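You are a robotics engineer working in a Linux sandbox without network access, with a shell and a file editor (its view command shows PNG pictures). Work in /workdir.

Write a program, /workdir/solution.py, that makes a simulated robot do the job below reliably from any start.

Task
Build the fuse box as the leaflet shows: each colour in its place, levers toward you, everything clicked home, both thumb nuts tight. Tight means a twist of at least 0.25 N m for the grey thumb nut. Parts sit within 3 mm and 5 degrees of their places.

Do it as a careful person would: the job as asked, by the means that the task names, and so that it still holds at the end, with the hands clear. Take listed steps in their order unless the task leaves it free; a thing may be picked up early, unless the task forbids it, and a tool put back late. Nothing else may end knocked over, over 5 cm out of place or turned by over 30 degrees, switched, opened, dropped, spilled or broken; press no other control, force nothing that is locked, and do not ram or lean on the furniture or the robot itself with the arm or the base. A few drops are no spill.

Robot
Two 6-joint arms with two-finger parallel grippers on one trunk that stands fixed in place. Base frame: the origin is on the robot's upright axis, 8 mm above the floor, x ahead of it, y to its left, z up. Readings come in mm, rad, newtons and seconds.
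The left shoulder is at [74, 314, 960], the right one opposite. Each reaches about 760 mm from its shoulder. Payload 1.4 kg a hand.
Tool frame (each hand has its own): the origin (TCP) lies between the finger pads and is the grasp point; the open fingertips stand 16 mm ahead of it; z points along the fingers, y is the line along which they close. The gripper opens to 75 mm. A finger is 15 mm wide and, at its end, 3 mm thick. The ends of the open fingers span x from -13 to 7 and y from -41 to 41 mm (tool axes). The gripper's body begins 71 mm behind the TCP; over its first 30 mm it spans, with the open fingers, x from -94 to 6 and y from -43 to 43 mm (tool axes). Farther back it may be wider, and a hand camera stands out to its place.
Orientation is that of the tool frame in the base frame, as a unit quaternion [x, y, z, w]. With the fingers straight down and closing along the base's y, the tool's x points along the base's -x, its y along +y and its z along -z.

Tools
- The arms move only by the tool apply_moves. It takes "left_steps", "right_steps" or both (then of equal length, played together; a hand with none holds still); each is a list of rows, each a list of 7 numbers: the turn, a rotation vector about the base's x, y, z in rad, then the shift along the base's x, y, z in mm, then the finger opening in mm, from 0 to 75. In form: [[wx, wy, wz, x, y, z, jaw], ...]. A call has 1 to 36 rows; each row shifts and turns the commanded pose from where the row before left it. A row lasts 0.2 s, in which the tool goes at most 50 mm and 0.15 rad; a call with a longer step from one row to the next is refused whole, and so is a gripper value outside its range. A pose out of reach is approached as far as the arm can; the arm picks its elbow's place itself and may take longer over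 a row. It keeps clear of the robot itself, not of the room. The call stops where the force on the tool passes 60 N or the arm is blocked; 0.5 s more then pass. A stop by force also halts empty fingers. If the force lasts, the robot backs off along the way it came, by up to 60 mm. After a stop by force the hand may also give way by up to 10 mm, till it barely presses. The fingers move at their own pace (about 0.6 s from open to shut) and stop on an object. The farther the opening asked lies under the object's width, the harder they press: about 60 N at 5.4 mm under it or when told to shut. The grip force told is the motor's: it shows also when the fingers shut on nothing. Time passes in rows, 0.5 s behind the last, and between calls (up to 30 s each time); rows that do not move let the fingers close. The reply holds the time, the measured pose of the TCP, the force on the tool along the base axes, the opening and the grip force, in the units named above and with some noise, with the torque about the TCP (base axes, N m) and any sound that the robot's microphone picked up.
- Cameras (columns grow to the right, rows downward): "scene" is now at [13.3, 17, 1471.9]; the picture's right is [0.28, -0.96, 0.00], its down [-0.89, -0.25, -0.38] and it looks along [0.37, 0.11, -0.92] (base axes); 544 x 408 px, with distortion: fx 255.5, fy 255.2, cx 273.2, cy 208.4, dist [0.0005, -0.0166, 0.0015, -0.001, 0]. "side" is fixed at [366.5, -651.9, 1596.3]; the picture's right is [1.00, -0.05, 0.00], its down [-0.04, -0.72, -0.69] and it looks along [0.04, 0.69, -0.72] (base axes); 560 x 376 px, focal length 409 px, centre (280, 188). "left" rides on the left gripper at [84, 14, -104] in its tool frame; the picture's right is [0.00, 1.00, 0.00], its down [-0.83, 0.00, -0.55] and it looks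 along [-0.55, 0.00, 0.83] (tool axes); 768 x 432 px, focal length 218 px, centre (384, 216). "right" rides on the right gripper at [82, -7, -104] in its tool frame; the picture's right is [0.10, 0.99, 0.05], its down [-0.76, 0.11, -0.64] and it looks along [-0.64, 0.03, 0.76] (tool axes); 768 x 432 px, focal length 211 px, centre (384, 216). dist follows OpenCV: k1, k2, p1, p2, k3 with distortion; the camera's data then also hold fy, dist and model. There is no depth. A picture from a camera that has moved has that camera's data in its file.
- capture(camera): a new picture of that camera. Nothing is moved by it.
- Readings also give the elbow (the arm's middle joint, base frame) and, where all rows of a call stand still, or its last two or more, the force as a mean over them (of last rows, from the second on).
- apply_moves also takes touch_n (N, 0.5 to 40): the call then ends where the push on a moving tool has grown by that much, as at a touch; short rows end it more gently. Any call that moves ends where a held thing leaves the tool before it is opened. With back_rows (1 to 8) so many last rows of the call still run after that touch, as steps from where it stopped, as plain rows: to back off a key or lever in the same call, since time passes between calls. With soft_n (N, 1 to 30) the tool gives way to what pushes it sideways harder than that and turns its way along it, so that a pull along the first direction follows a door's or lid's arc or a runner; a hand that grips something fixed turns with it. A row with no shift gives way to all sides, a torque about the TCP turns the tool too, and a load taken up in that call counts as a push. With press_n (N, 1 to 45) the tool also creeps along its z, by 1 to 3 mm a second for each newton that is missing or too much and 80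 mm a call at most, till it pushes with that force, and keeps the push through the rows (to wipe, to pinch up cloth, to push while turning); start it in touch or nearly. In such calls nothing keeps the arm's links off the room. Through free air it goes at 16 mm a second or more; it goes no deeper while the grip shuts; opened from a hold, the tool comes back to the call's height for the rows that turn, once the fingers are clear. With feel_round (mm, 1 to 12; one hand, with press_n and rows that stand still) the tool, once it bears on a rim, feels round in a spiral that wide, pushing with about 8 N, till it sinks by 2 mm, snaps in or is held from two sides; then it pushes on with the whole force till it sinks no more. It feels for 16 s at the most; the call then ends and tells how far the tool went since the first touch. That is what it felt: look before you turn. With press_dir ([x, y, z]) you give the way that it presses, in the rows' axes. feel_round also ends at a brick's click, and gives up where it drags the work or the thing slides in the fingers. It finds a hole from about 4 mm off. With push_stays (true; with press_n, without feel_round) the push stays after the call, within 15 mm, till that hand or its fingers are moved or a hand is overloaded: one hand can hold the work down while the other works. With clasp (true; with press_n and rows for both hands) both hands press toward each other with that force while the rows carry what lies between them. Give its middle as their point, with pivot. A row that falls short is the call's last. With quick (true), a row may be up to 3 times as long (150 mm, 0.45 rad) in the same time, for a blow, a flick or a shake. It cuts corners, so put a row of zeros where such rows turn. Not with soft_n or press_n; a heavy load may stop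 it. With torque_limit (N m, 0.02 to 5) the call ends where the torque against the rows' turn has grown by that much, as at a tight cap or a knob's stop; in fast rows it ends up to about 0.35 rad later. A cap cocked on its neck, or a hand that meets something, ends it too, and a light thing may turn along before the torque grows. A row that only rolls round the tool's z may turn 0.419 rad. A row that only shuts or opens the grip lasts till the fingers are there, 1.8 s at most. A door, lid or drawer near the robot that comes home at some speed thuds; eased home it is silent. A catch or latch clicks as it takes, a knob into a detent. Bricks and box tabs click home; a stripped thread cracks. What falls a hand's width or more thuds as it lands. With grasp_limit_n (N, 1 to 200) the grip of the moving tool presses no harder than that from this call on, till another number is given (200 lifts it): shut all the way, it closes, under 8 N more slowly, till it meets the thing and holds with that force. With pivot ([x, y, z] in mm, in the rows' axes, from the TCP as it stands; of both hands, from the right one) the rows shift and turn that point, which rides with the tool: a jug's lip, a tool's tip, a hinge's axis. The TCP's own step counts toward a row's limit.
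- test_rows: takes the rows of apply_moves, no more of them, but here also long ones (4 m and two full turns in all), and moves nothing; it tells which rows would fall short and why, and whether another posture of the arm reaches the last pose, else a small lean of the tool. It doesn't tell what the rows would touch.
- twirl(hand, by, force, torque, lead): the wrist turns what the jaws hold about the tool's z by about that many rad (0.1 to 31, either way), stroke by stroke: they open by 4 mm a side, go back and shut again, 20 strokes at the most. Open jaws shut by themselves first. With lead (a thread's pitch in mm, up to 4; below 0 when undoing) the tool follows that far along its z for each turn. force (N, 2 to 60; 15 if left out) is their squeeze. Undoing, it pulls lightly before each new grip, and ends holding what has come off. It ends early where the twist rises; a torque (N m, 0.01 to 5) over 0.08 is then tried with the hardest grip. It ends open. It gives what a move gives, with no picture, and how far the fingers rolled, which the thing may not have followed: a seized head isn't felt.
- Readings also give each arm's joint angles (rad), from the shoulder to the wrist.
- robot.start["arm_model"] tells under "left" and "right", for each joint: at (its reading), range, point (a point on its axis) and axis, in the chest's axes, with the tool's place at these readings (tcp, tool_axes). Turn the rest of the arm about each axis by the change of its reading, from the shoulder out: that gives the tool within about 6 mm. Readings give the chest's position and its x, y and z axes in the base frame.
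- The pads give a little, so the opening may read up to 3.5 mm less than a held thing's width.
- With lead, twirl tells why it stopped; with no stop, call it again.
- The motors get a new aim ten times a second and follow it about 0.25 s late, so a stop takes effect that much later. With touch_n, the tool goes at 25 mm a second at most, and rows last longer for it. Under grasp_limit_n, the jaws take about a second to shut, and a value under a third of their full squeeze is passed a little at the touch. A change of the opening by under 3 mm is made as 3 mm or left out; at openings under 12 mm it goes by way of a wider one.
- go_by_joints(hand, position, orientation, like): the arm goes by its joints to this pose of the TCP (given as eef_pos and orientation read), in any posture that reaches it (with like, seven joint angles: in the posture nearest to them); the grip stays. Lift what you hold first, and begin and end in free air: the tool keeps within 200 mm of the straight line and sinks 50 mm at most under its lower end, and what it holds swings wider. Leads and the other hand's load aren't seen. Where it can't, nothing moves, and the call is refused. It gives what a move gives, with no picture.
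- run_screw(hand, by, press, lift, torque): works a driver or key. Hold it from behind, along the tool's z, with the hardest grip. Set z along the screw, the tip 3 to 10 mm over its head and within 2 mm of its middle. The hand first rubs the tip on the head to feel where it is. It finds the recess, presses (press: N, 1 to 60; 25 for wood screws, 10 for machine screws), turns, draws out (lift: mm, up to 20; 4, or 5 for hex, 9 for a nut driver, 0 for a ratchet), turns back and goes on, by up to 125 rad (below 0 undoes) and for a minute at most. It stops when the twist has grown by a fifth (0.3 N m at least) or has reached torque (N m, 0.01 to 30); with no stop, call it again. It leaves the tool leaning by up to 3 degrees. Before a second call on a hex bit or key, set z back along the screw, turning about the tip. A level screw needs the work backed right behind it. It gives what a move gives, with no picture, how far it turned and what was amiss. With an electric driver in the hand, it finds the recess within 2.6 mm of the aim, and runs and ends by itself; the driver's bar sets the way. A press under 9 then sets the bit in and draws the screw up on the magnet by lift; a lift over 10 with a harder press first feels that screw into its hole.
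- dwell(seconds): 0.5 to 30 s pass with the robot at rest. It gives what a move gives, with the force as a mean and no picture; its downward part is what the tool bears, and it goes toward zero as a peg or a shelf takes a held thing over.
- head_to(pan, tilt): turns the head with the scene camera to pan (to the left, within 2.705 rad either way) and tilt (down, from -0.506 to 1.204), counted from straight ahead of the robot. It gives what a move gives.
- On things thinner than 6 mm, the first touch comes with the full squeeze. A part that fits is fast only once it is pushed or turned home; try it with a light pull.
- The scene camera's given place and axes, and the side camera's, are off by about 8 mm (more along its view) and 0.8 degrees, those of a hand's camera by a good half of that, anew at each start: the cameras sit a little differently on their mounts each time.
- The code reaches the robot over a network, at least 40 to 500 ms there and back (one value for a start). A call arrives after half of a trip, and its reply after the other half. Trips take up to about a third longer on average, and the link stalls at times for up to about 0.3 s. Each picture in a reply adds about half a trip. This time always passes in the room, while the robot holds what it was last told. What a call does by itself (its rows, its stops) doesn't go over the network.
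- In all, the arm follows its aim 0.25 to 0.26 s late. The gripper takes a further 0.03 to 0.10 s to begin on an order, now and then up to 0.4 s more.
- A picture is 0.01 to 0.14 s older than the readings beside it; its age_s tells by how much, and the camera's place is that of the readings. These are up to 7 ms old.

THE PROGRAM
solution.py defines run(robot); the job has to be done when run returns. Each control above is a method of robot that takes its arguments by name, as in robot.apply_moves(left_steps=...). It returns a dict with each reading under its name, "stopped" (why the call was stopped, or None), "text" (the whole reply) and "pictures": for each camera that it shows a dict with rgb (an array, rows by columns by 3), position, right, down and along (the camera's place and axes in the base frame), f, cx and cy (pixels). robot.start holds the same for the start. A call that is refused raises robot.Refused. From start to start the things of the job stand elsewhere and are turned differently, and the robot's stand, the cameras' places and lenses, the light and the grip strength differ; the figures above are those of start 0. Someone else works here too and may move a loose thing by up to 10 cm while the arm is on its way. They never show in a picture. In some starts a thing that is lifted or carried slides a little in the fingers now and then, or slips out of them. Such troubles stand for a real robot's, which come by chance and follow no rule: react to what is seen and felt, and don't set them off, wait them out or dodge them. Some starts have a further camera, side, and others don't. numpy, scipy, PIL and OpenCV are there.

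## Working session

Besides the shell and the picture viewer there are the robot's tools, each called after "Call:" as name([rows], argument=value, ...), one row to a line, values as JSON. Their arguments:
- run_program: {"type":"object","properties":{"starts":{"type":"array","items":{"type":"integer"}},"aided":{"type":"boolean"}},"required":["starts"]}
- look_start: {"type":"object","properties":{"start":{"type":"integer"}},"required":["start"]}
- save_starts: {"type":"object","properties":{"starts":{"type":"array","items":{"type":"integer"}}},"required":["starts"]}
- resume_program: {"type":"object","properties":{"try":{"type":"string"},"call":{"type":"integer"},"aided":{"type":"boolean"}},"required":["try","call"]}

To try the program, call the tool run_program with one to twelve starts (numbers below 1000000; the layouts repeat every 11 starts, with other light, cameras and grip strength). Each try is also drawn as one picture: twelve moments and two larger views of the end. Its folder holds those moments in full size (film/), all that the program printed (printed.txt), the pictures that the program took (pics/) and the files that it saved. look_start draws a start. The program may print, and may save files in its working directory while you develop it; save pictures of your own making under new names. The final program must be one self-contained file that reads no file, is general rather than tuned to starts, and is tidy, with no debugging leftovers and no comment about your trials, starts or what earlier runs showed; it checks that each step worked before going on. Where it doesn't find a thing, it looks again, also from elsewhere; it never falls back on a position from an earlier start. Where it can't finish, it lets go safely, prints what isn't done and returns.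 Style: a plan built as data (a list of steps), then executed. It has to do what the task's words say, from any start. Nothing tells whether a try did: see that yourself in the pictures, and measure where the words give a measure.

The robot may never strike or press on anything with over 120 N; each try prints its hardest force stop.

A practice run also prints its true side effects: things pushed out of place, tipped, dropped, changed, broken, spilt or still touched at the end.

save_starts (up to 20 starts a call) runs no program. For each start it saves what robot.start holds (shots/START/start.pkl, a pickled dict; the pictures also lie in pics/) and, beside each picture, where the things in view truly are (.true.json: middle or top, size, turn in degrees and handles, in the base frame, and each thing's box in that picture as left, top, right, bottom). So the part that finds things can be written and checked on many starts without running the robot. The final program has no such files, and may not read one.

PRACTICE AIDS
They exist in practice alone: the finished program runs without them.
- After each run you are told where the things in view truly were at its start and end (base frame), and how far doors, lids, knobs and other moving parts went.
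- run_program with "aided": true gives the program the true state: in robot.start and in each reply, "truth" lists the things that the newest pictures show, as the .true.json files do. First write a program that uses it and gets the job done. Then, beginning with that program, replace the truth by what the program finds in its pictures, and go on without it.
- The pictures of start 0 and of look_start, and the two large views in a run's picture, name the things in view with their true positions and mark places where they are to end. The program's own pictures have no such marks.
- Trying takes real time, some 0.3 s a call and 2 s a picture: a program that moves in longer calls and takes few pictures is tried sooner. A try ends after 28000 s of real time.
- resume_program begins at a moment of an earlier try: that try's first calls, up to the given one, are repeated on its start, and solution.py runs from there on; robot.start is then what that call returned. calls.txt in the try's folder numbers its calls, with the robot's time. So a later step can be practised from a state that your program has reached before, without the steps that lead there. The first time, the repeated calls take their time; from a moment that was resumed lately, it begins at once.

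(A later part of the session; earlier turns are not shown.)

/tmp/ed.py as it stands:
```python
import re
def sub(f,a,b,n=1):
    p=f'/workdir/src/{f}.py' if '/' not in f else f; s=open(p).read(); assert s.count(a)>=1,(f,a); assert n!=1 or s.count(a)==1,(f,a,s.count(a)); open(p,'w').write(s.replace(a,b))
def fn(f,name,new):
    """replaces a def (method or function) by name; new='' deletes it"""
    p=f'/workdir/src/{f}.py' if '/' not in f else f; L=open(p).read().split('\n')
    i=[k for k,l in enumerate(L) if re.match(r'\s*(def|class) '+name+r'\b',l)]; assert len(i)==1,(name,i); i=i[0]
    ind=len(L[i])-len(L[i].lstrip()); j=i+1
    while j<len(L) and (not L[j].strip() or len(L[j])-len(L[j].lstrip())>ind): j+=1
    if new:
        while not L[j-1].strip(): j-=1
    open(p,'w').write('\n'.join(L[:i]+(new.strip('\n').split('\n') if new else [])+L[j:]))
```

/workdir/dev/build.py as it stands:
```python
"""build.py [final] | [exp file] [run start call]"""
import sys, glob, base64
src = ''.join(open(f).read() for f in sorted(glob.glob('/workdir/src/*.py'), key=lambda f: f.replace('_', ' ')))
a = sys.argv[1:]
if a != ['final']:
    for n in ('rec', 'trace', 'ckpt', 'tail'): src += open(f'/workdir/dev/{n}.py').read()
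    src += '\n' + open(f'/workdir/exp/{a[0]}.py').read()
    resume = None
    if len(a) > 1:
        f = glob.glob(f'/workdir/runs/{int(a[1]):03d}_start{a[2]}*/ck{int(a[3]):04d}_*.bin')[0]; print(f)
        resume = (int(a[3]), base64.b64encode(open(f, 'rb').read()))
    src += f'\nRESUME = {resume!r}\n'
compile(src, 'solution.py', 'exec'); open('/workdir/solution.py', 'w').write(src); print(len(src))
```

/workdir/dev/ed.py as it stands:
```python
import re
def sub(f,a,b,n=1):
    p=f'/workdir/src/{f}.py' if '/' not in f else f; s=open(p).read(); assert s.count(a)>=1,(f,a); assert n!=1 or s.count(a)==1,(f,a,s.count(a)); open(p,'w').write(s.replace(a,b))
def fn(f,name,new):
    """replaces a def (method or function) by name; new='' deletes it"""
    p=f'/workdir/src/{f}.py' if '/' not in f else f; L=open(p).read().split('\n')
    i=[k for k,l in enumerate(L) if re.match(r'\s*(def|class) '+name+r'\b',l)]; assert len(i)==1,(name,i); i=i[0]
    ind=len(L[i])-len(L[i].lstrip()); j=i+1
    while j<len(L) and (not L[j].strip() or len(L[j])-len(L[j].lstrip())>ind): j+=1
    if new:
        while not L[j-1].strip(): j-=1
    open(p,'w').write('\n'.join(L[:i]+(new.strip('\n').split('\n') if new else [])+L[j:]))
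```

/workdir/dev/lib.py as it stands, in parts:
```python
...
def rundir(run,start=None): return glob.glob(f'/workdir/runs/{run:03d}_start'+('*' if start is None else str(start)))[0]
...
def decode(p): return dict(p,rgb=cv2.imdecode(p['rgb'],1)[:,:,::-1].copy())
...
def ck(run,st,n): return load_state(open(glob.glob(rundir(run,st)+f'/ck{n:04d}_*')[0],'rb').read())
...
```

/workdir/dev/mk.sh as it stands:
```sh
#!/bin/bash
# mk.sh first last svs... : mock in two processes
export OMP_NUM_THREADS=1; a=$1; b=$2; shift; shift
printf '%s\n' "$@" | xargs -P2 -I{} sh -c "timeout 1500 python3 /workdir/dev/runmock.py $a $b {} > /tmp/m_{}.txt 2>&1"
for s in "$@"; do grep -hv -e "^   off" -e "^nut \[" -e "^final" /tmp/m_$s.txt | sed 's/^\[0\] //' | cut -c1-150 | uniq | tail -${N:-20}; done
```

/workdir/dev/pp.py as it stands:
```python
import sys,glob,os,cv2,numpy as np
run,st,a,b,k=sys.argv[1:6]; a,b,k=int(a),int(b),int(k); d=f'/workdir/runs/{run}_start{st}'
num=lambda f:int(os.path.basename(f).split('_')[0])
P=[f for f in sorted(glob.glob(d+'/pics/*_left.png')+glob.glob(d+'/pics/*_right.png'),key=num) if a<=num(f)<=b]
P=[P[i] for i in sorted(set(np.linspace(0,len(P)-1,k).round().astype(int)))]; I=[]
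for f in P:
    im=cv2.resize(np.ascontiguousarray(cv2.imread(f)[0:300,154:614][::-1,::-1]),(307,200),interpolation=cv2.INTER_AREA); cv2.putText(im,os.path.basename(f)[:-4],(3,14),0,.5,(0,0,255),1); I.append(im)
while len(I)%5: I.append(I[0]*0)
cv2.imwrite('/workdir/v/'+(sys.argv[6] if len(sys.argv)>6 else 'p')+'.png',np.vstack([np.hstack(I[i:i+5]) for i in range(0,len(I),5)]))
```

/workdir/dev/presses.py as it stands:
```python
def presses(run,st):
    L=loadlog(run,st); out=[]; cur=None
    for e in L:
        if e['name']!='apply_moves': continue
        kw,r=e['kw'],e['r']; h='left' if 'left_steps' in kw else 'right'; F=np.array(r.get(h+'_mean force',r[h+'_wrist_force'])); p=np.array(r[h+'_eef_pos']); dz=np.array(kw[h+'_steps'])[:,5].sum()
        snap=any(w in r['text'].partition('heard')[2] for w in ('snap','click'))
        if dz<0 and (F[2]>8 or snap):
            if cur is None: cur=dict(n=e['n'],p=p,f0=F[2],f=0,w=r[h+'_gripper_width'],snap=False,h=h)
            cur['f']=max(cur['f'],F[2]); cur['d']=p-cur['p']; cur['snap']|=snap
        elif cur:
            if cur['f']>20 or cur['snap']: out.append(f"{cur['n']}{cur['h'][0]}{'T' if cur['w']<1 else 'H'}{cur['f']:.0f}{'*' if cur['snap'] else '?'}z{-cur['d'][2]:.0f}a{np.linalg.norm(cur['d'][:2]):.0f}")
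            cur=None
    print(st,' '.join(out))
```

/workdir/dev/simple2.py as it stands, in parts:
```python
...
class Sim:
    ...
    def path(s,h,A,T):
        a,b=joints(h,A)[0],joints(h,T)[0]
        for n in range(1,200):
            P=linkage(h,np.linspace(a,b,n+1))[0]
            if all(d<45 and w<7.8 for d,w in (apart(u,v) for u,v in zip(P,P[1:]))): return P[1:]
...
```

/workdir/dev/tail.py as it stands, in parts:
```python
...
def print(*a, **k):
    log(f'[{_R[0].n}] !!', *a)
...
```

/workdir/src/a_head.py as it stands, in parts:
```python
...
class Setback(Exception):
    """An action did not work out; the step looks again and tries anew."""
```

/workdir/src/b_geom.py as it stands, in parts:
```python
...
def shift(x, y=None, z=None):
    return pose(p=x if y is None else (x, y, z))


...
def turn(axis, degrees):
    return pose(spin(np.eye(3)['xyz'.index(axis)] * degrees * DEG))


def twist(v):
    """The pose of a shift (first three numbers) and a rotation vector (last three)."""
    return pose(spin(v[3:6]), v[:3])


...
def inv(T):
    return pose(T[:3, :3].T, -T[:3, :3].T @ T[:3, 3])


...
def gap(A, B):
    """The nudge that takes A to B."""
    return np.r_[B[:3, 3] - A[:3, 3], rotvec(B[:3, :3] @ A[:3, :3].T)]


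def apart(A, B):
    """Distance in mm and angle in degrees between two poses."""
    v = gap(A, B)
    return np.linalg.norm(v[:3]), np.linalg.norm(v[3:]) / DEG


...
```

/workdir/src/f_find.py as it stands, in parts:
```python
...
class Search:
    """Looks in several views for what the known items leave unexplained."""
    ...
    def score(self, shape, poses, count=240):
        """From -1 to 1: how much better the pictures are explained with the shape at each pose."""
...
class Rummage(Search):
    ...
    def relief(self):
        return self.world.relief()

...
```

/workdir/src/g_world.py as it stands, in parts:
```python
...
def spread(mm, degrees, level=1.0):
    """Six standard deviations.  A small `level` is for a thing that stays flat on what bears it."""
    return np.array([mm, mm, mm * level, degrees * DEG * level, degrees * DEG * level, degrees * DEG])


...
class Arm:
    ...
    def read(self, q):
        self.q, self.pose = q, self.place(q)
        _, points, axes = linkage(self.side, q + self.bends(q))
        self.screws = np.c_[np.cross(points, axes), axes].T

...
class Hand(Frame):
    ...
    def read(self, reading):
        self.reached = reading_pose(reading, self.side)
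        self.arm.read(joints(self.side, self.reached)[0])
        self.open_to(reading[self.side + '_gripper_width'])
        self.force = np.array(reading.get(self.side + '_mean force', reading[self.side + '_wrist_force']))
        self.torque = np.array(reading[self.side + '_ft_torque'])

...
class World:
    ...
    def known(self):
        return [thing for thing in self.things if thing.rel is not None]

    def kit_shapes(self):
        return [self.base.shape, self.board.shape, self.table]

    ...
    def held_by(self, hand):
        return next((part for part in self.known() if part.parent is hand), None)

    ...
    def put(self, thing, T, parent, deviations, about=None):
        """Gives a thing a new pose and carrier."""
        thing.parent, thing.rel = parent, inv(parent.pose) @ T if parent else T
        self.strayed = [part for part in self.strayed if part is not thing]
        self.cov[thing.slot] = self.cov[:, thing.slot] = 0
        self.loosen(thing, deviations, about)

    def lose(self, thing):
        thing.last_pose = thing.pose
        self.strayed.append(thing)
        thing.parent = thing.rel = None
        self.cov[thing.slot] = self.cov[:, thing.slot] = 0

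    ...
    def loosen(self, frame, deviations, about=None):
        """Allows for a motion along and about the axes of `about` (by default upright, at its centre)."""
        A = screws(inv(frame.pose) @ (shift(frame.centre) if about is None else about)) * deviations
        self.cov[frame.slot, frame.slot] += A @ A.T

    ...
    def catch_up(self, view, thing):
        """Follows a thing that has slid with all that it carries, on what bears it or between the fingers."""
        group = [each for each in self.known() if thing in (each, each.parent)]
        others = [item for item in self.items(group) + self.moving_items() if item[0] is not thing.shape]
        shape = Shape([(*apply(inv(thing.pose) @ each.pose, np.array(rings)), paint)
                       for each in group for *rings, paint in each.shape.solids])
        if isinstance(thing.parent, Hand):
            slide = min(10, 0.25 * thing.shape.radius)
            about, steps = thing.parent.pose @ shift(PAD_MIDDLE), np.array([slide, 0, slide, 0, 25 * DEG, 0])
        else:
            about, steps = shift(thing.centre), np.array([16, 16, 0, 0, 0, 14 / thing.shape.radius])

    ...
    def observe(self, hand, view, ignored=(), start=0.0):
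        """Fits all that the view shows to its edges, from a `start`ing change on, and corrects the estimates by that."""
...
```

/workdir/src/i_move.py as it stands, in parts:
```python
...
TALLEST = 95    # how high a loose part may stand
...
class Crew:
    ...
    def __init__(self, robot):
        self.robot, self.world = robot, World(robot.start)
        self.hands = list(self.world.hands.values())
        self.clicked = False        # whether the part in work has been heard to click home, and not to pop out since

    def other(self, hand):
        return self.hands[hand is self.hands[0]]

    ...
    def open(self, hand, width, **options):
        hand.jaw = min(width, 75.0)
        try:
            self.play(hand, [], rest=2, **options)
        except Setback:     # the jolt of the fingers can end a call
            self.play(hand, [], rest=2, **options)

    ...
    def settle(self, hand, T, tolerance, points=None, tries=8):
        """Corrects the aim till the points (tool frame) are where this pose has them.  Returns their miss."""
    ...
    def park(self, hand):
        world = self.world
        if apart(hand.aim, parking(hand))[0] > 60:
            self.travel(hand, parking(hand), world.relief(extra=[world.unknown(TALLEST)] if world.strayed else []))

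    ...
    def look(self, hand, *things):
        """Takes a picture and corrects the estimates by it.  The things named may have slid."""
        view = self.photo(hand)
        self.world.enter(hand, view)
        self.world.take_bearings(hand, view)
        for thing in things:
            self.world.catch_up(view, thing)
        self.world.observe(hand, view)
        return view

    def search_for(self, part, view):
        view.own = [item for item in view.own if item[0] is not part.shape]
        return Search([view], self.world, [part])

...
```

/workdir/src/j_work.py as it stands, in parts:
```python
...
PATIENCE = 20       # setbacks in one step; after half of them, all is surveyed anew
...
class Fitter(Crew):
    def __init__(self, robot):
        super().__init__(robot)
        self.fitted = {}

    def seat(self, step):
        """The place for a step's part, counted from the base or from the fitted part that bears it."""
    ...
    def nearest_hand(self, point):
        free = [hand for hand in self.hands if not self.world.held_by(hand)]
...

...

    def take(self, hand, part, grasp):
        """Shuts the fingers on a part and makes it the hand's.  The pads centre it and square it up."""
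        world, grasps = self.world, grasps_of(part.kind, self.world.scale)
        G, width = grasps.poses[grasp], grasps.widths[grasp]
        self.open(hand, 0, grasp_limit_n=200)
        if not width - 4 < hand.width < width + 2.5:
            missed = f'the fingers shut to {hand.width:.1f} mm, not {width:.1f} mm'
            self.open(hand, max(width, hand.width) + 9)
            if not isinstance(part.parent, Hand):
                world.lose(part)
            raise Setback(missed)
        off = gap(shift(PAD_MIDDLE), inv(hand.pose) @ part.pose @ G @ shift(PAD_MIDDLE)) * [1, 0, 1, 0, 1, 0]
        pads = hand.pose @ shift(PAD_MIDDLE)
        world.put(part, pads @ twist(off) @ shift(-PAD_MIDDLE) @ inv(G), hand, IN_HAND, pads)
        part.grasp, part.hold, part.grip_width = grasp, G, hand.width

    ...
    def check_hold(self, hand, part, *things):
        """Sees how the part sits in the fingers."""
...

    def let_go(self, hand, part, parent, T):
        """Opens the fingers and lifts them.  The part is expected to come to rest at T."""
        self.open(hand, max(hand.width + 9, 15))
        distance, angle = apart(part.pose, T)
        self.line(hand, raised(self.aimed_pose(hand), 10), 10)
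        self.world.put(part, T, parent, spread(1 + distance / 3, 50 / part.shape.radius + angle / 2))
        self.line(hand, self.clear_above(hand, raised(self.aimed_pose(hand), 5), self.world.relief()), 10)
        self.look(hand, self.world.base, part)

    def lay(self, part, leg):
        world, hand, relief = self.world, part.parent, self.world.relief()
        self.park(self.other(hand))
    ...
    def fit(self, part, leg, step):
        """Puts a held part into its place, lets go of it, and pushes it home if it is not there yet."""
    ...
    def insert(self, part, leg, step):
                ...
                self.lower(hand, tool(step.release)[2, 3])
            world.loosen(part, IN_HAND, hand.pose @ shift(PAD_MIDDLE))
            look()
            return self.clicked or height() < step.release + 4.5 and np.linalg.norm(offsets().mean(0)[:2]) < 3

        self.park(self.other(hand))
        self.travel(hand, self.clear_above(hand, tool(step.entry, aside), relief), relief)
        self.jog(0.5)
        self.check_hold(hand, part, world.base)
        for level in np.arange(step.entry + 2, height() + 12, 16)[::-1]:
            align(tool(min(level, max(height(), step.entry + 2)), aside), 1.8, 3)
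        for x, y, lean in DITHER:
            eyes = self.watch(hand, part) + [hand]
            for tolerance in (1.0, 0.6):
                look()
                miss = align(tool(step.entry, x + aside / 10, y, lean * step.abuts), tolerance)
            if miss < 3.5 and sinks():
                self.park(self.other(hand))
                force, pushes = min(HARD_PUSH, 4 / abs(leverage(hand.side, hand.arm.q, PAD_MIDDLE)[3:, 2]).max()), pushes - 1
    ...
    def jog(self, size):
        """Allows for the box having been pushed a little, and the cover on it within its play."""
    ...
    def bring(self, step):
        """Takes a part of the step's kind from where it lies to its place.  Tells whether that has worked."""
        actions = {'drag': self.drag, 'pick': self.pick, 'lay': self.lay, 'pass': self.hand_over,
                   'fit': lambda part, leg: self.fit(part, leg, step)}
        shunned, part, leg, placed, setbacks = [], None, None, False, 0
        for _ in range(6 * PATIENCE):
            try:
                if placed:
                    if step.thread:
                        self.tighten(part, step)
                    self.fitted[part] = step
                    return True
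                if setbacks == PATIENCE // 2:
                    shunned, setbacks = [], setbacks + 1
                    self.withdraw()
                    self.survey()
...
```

View /workdir/v/p.png

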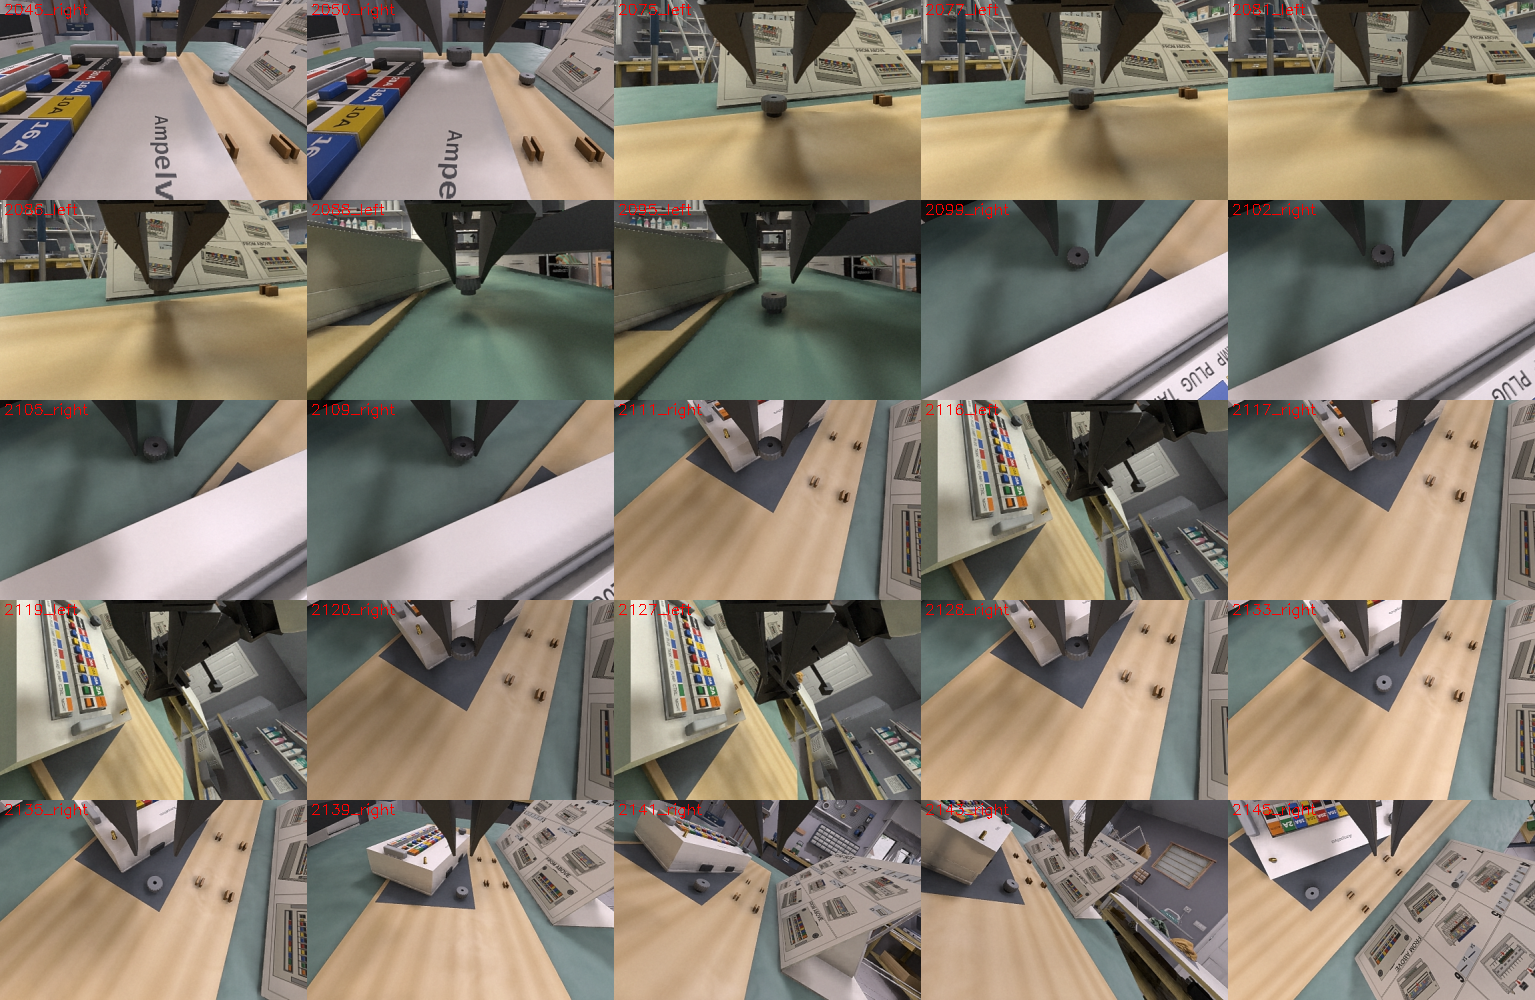

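```bash
cd /workdir && cat > /tmp/t4.py <<'EOF'
exec(open('/workdir/dev/lib.py').read())
for arg in sys.argv[1:]:
    run,st=map(int,arg.split('_')); out=[]
    for f in sorted(glob.glob(rundir(run,st)+'/log[0-9]*.pkl')):
        for e in pickle.load(open(f,'rb')):
            if 'things' not in e or e['n']<45: continue
            B=inv(e['things'][1][1]); G=[(n,u) for k,T,n,u,h in e['things'][1:] if not h and (abs((B@T)[:2,3])<[115,84]).all()]
            n=sum(g[0] for g in G); out.append((e['n'],n,sum(g[0]*g[1] for g in G)/max(n,1)))
    a=np.array(out); b=a[a[:,1]>200]
    print(arg,len(a),len(b),np.percentile(b[:,2],[0,1,5,50]).round(2),[(int(n),int(k),round(float(u),2)) for n,k,u in b if u<0.15][:6])
EOF
(python3 /tmp/t4.py 33_109 33_110 33_111 32_99 32_100 31_87 31_90 31_94 & python3 /tmp/t4.py 33_113 33_115 33_108 32_96 32_102 32_103 31_91 31_93; wait) | cut -c1-170; python3 dev/pp.py 034 202 1360 1520 25
```

```text
33_109 309 267 [0.22 0.25 0.28 0.36] []
33_110 340 281 [0.18 0.28 0.37 0.46] []
33_111 323 260 [0.3  0.32 0.38 0.48] []
32_99 345 295 [0.28 0.34 0.41 0.49] []
32_100 346 276 [0.25 0.31 0.39 0.46] []
31_87 348 303 [0.24 0.31 0.34 0.46] []
31_90 325 278 [0.24 0.3  0.37 0.46] []
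31_94 334 284 [0.2  0.32 0.39 0.47] []
33_113 381 309 [0.27 0.32 0.38 0.46] []
33_115 363 271 [0.14 0.21 0.36 0.45] [(155, 341, 0.14), (482, 1389, 0.14)]
33_108 335 250 [0.21 0.29 0.33 0.42] []
32_96 271 225 [0.23 0.28 0.36 0.43] []
32_102 380 309 [0.28 0.29 0.32 0.41] []
32_103 321 271 [0.3  0.32 0.36 0.45] []
31_91 387 315 [0.22 0.28 0.33 0.43] []
31_93 451 347 [0.04 0.08 0.24 0.43] [(905, 501, 0.07), (1180, 564, 0.04), (1186, 632, 0.08), (1204, 616, 0.13), (1209, 601, 0.12), (1213, 650, 0.13)]
```

View /workdir/v/p.png

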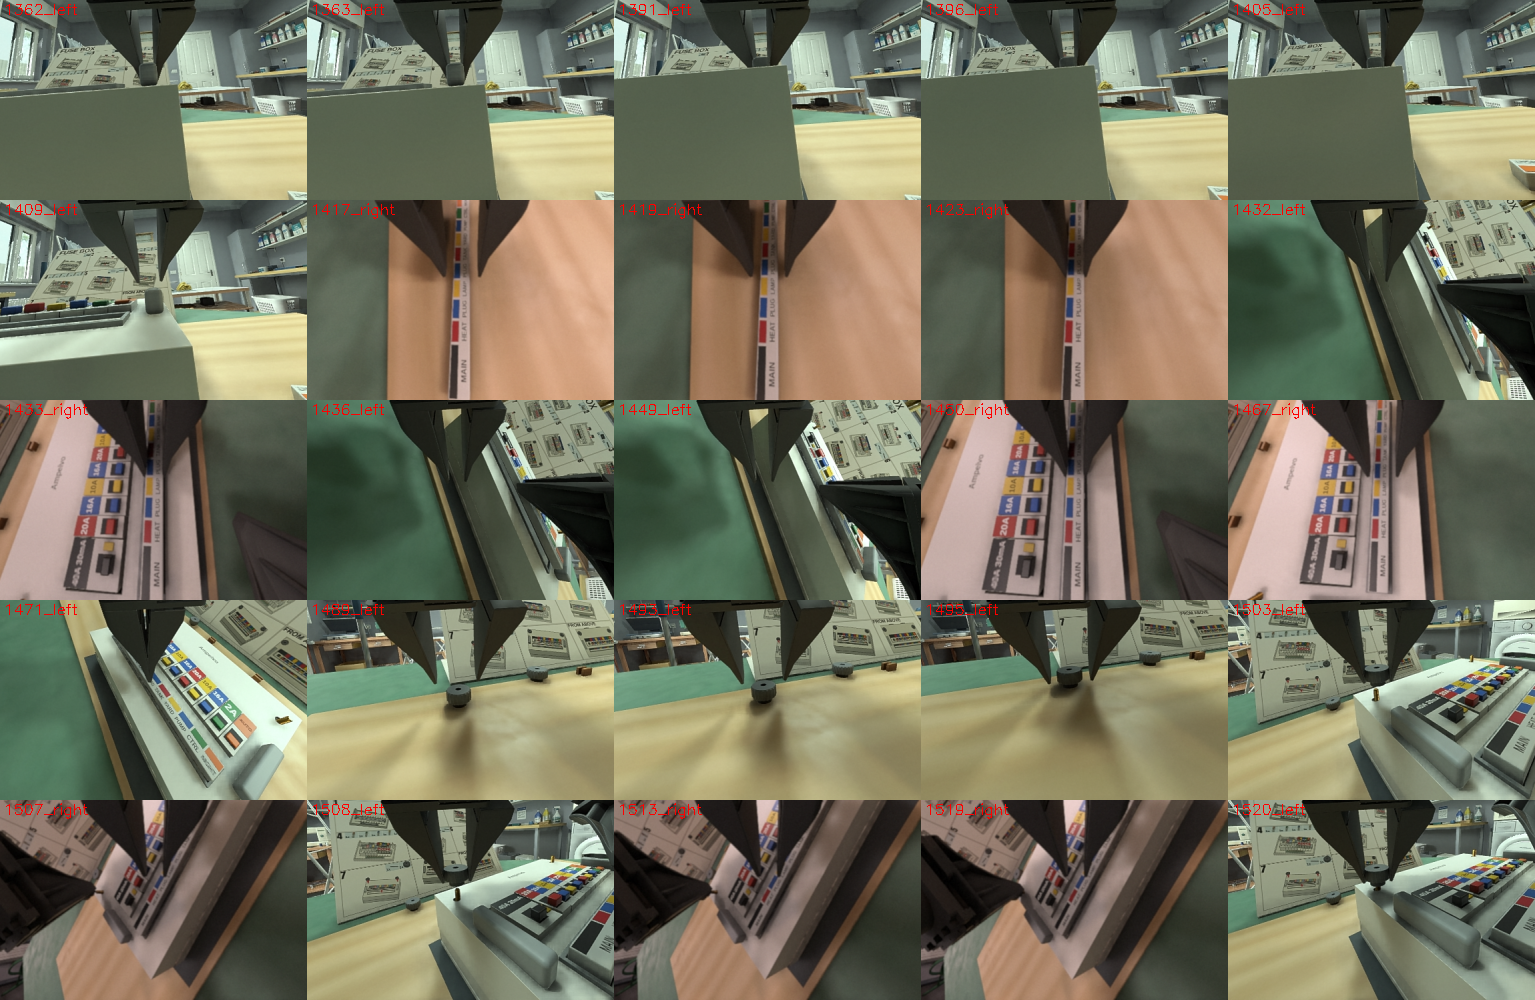

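```bash
cd /workdir && cat > /tmp/e.py <<'EOF'
exec(open('dev/ed.py').read())
sub('g_world','''    def kit_shapes(self):''','''    def group(self, thing):
        """A thing with all that it carries."""
        return [each for each in self.known() if thing in (each, each.parent)]

    def kit_shapes(self):''')
sub('g_world','''        group = [each for each in self.known() if thing in (each, each.parent)]
        others =''','''        group = self.group(thing)
        others =''')
sub('i_move','''and not to pop out since
''','''and not to pop out since
        self.box_missed = False     # whether the last view of the box's place has not shown it there
''')
sub('i_move','''        self.world.observe(hand, view)
        return view
''','''        self.world.observe(hand, view)
        found, sought = np.sum([(each.support * each.shown, each.shown) for each in self.world.group(self.world.base)], axis=0)
        if sought > 200:
            self.box_missed = found < 0.15 * sought
        return view
''')
sub('j_work','''        self.fitted = {}
''','''        self.fitted = {}
        self.box_searches = 0       # in the present step
''')
sub('j_work','''    def take(self, hand, part, grasp):''','''    def check_box(self):
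        """If the box has been missed in its place, finds out how it has slid and turned, and breaks off what was going on."""
        world, views = self.world, []
        if not self.box_missed or self.box_searches >= 3:
            return
        self.box_searches += 1
        shell = next((part for part in self.fitted if part.kind == 'cover'), world.base)
        hand = self.nearest_hand(shell.centre)
        self.park(self.other(hand))
        for _ in range(3):
            views.append(self.look_at(hand, shell.centre, 300, TALLEST, unlike=views))
        search, slides = Search(views, world, world.group(world.base)), range(-112, 113, 8)
        poses = shell.pose @ np.array([shift(x, y, 0) for x in slides for y in slides])
        poses = np.concatenate([poses @ turn('z', angle) for angle in range(-40, 41, 4)])
        poses = poses[np.argsort(-search.score(shell.shape, poses, 120))[:60:3]]
        T, support = max((search.settle(shell.shape, T, (14, 12, 8, 5, 3)) for T in [shell.pose, *poses]), key=lambda fit: fit[1])
        if support > 0.2:
            slid = shell.pose @ twist(gap(np.eye(4), inv(shell.pose) @ T) * [1, 1, 0, 0, 0, 1]) @ inv(shell.pose)
            world.put(world.base, slid @ world.base.pose, world.board, spread(3, 1.5, 0.1))
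            self.look(hand, world.base)
        raise Setback('the box had to be looked for')

    def take(self, hand, part, grasp):''')
sub('j_work','''        self.check_hold(hand, part, world.base)
        for level''','''        self.check_hold(hand, part, world.base)
        self.check_box()
        for level''')
sub('j_work','''world.relief()), 10)
            self.park(hand)
        if not tight:''','''world.relief()), 10)
            self.jog(1.0)
            self.look(hand, world.base)
            self.park(hand)
        if not tight:''')
sub('j_work','''        shunned, part, leg, placed, setbacks = [], None, None, False, 0
        for _ in range(6 * PATIENCE):
            try:
''','''        shunned, part, leg, placed = [], None, None, False
        setbacks = self.box_searches = 0
        for _ in range(6 * PATIENCE):
            try:
                self.check_box()
''')
EOF
python3 /tmp/e.py
cat > /tmp/t5.py <<'EOF'
exec(open('/workdir/dev/lib.py').read())
def load(run,st,a,b):
    L=[]
    for f in sorted(glob.glob(rundir(run,st)+'/log[0-9]*.pkl')):
        X=pickle.load(open(f,'rb')); L+=[e for e in X if a<e['n']<=b]
        if X[-1]['n']>b: break
    return L
def go(run,st,a,first,move,only=False):
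    F=ck(run,st,a); W=F.world; F.box_searches=0; F.box_missed=False; L=load(run,st,a,first+40)
    class R:
        def capture(s,camera): return dict(pictures={camera:decode(list(s.e['r']['pictures'].values())[0])})
    F.robot=R(); it=iter(L)
    def look_at(hand,*a,things=(),**k):
        for e in it:
            if e['name']!='capture':
                for h in F.hands: h.read(e['r'])
            elif e['n']>=first:
                F.robot.e=e; h=W.hands[e['kw']['camera']]; F.nearest_hand=lambda p:h; return F.look(h,*things)
    F.look_at=look_at; F.park=lambda h:None
    if not only:
        for h in F.hands:
            if W.held_by(h): W.lose(W.held_by(h))
    true=W.base.rel; W.base.rel=true@move; W.loosen(W.base,spread(.5,.2,.1))
    look_at(None,things=[W.base]); f,s=np.sum([(e.support*e.shown,e.shown) for e in W.group(W.base)],axis=0); t=time.time(); m=F.box_missed
    if only: return f'{f/s:.2f}' if max(apart(true,W.base.rel))>3 else 'ok'
    F.box_missed=True
    with suppress(Setback): F.check_box()
    print(run,st,'share',round(f/s,2),s,m,'->',F.box_missed,np.round(apart(true,W.base.rel),1),round(time.time()-t))
M=[shift(40,40,0)@turn('z',16),shift(-60,10,0)@turn('z',-5),shift(25,-15,0)@turn('z',25)]
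if sys.argv[1]=='a':
    for m in M: go(33,120,1070,1082,m); go(33,115,1094,1099,m)
else:
    for run,st in ((33,109),(33,111),(33,113),(32,99)):
        C=sorted(int(os.path.basename(f)[2:6]) for f in glob.glob(rundir(run,st)+'/ck*_fit.bin'))
        print(st,[[go(run,st,c,c,m,True) for m in M[:2]] for c in C[1::4]+C[-3:]])
EOF
(python3 /tmp/t5.py a & python3 /tmp/t5.py b; wait) 2>&1 | tail -20
```

```text
109 [['0.03', '0.06'], ['0.04', '0.09'], ['0.04', '0.09'], ['0.03', '0.05'], ['0.03', '0.04'], ['0.05', '0.04'], ['0.03', '0.04'], ['0.02', '0.12']]
111 [['0.03', '0.25'], ['0.05', '0.06'], ['0.03', '0.11'], ['0.03', '0.06'], ['0.07', '0.02'], ['0.04', '0.25'], ['0.07', '0.02'], ['0.02', '0.31']]
113 [['0.04', '0.13'], ['0.02', '0.25'], ['0.05', '0.24'], ['0.04', '0.05'], ['0.04', '0.05'], ['0.05', '0.24'], ['0.04', '0.05'], ['0.04', '0.07']]
99 [['0.03', '0.26'], ['0.04', '0.07'], ['0.03', '0.10'], ['0.05', '0.25'], ['0.03', '0.03'], ['0.03', '0.39'], ['0.03', '0.03'], ['0.02', '0.29']]
33 120 share 0.04 2434.0 True -> False [0.4 0.2] 14
33 115 share 0.04 118.0 False -> True [0.8 0.1] 7
33 120 share 0.06 1868.0 True -> False [0.4 0.2] 13
33 115 share 0.03 421.0 True -> True [1.2 0.1] 6
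33 120 share 0.05 2652.0 True -> False [0.4 0.2] 14
33 115 share 0.05 31.0 False -> True [0.9 0.1] 5
```

```bash
cd /workdir && sed -i 's/^    F.box_missed=True/    F.box_missed=True; lk=F.look; F.look=lambda h,*t:lk(W.hands[F.robot.e["kw"]["camera"]],*t)/; s/for m in M: go(33,120,1070,1082,m); go(33,115,1094,1099,m)/for m in M: go(33,115,1094,1099,m)/' /tmp/t5.py && python3 /tmp/t5.py a; (N=200 timeout 500 dev/mk.sh 0 19 30_76 30_85 > /tmp/all.txt 2>&1; grep -h -e ': ' -e FAIL -e calls -e Error /tmp/all.txt | head -20)
```

```text
33 115 share 0.04 118.0 False -> True [0.8 0.1] 5
33 115 share 0.03 421.0 True -> True [1.2 0.1] 4
33 115 share 0.05 31.0 False -> True [0.9 0.1] 4
nut: tightened to 0.50 N m
nut: tightened to 0.50 N m
start 30_76 calls 734 pics 301 time 157
nut: tightened to 0.50 N m
nut: tightened to 0.50 N m
start 30_85 calls 645 pics 274 time 137
```

```bash
cd /workdir && python3 - <<'EOF'
exec(open('dev/ed.py').read())
sub('j_work','''spread(3, 1.5, 0.1))
            self.look(hand, world.base)''','''spread(3, 1.5, 0.1))
            self.box_missed = False
            self.look(hand, world.base)''')
EOF
python3 /tmp/t5.py a && python3 dev/build.py final && cp -r src bak/src_18 && cp solution.py bak/solution_final2.py && md5sum solution.py
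```

```text
33 115 share 0.04 118.0 False -> False [0.8 0.1] 4
33 115 share 0.03 421.0 True -> False [1.2 0.1] 4
33 115 share 0.05 31.0 False -> False [0.9 0.1] 4
160874
ad8b1083df17c31e2618d70197e4d2dd  solution.py
```

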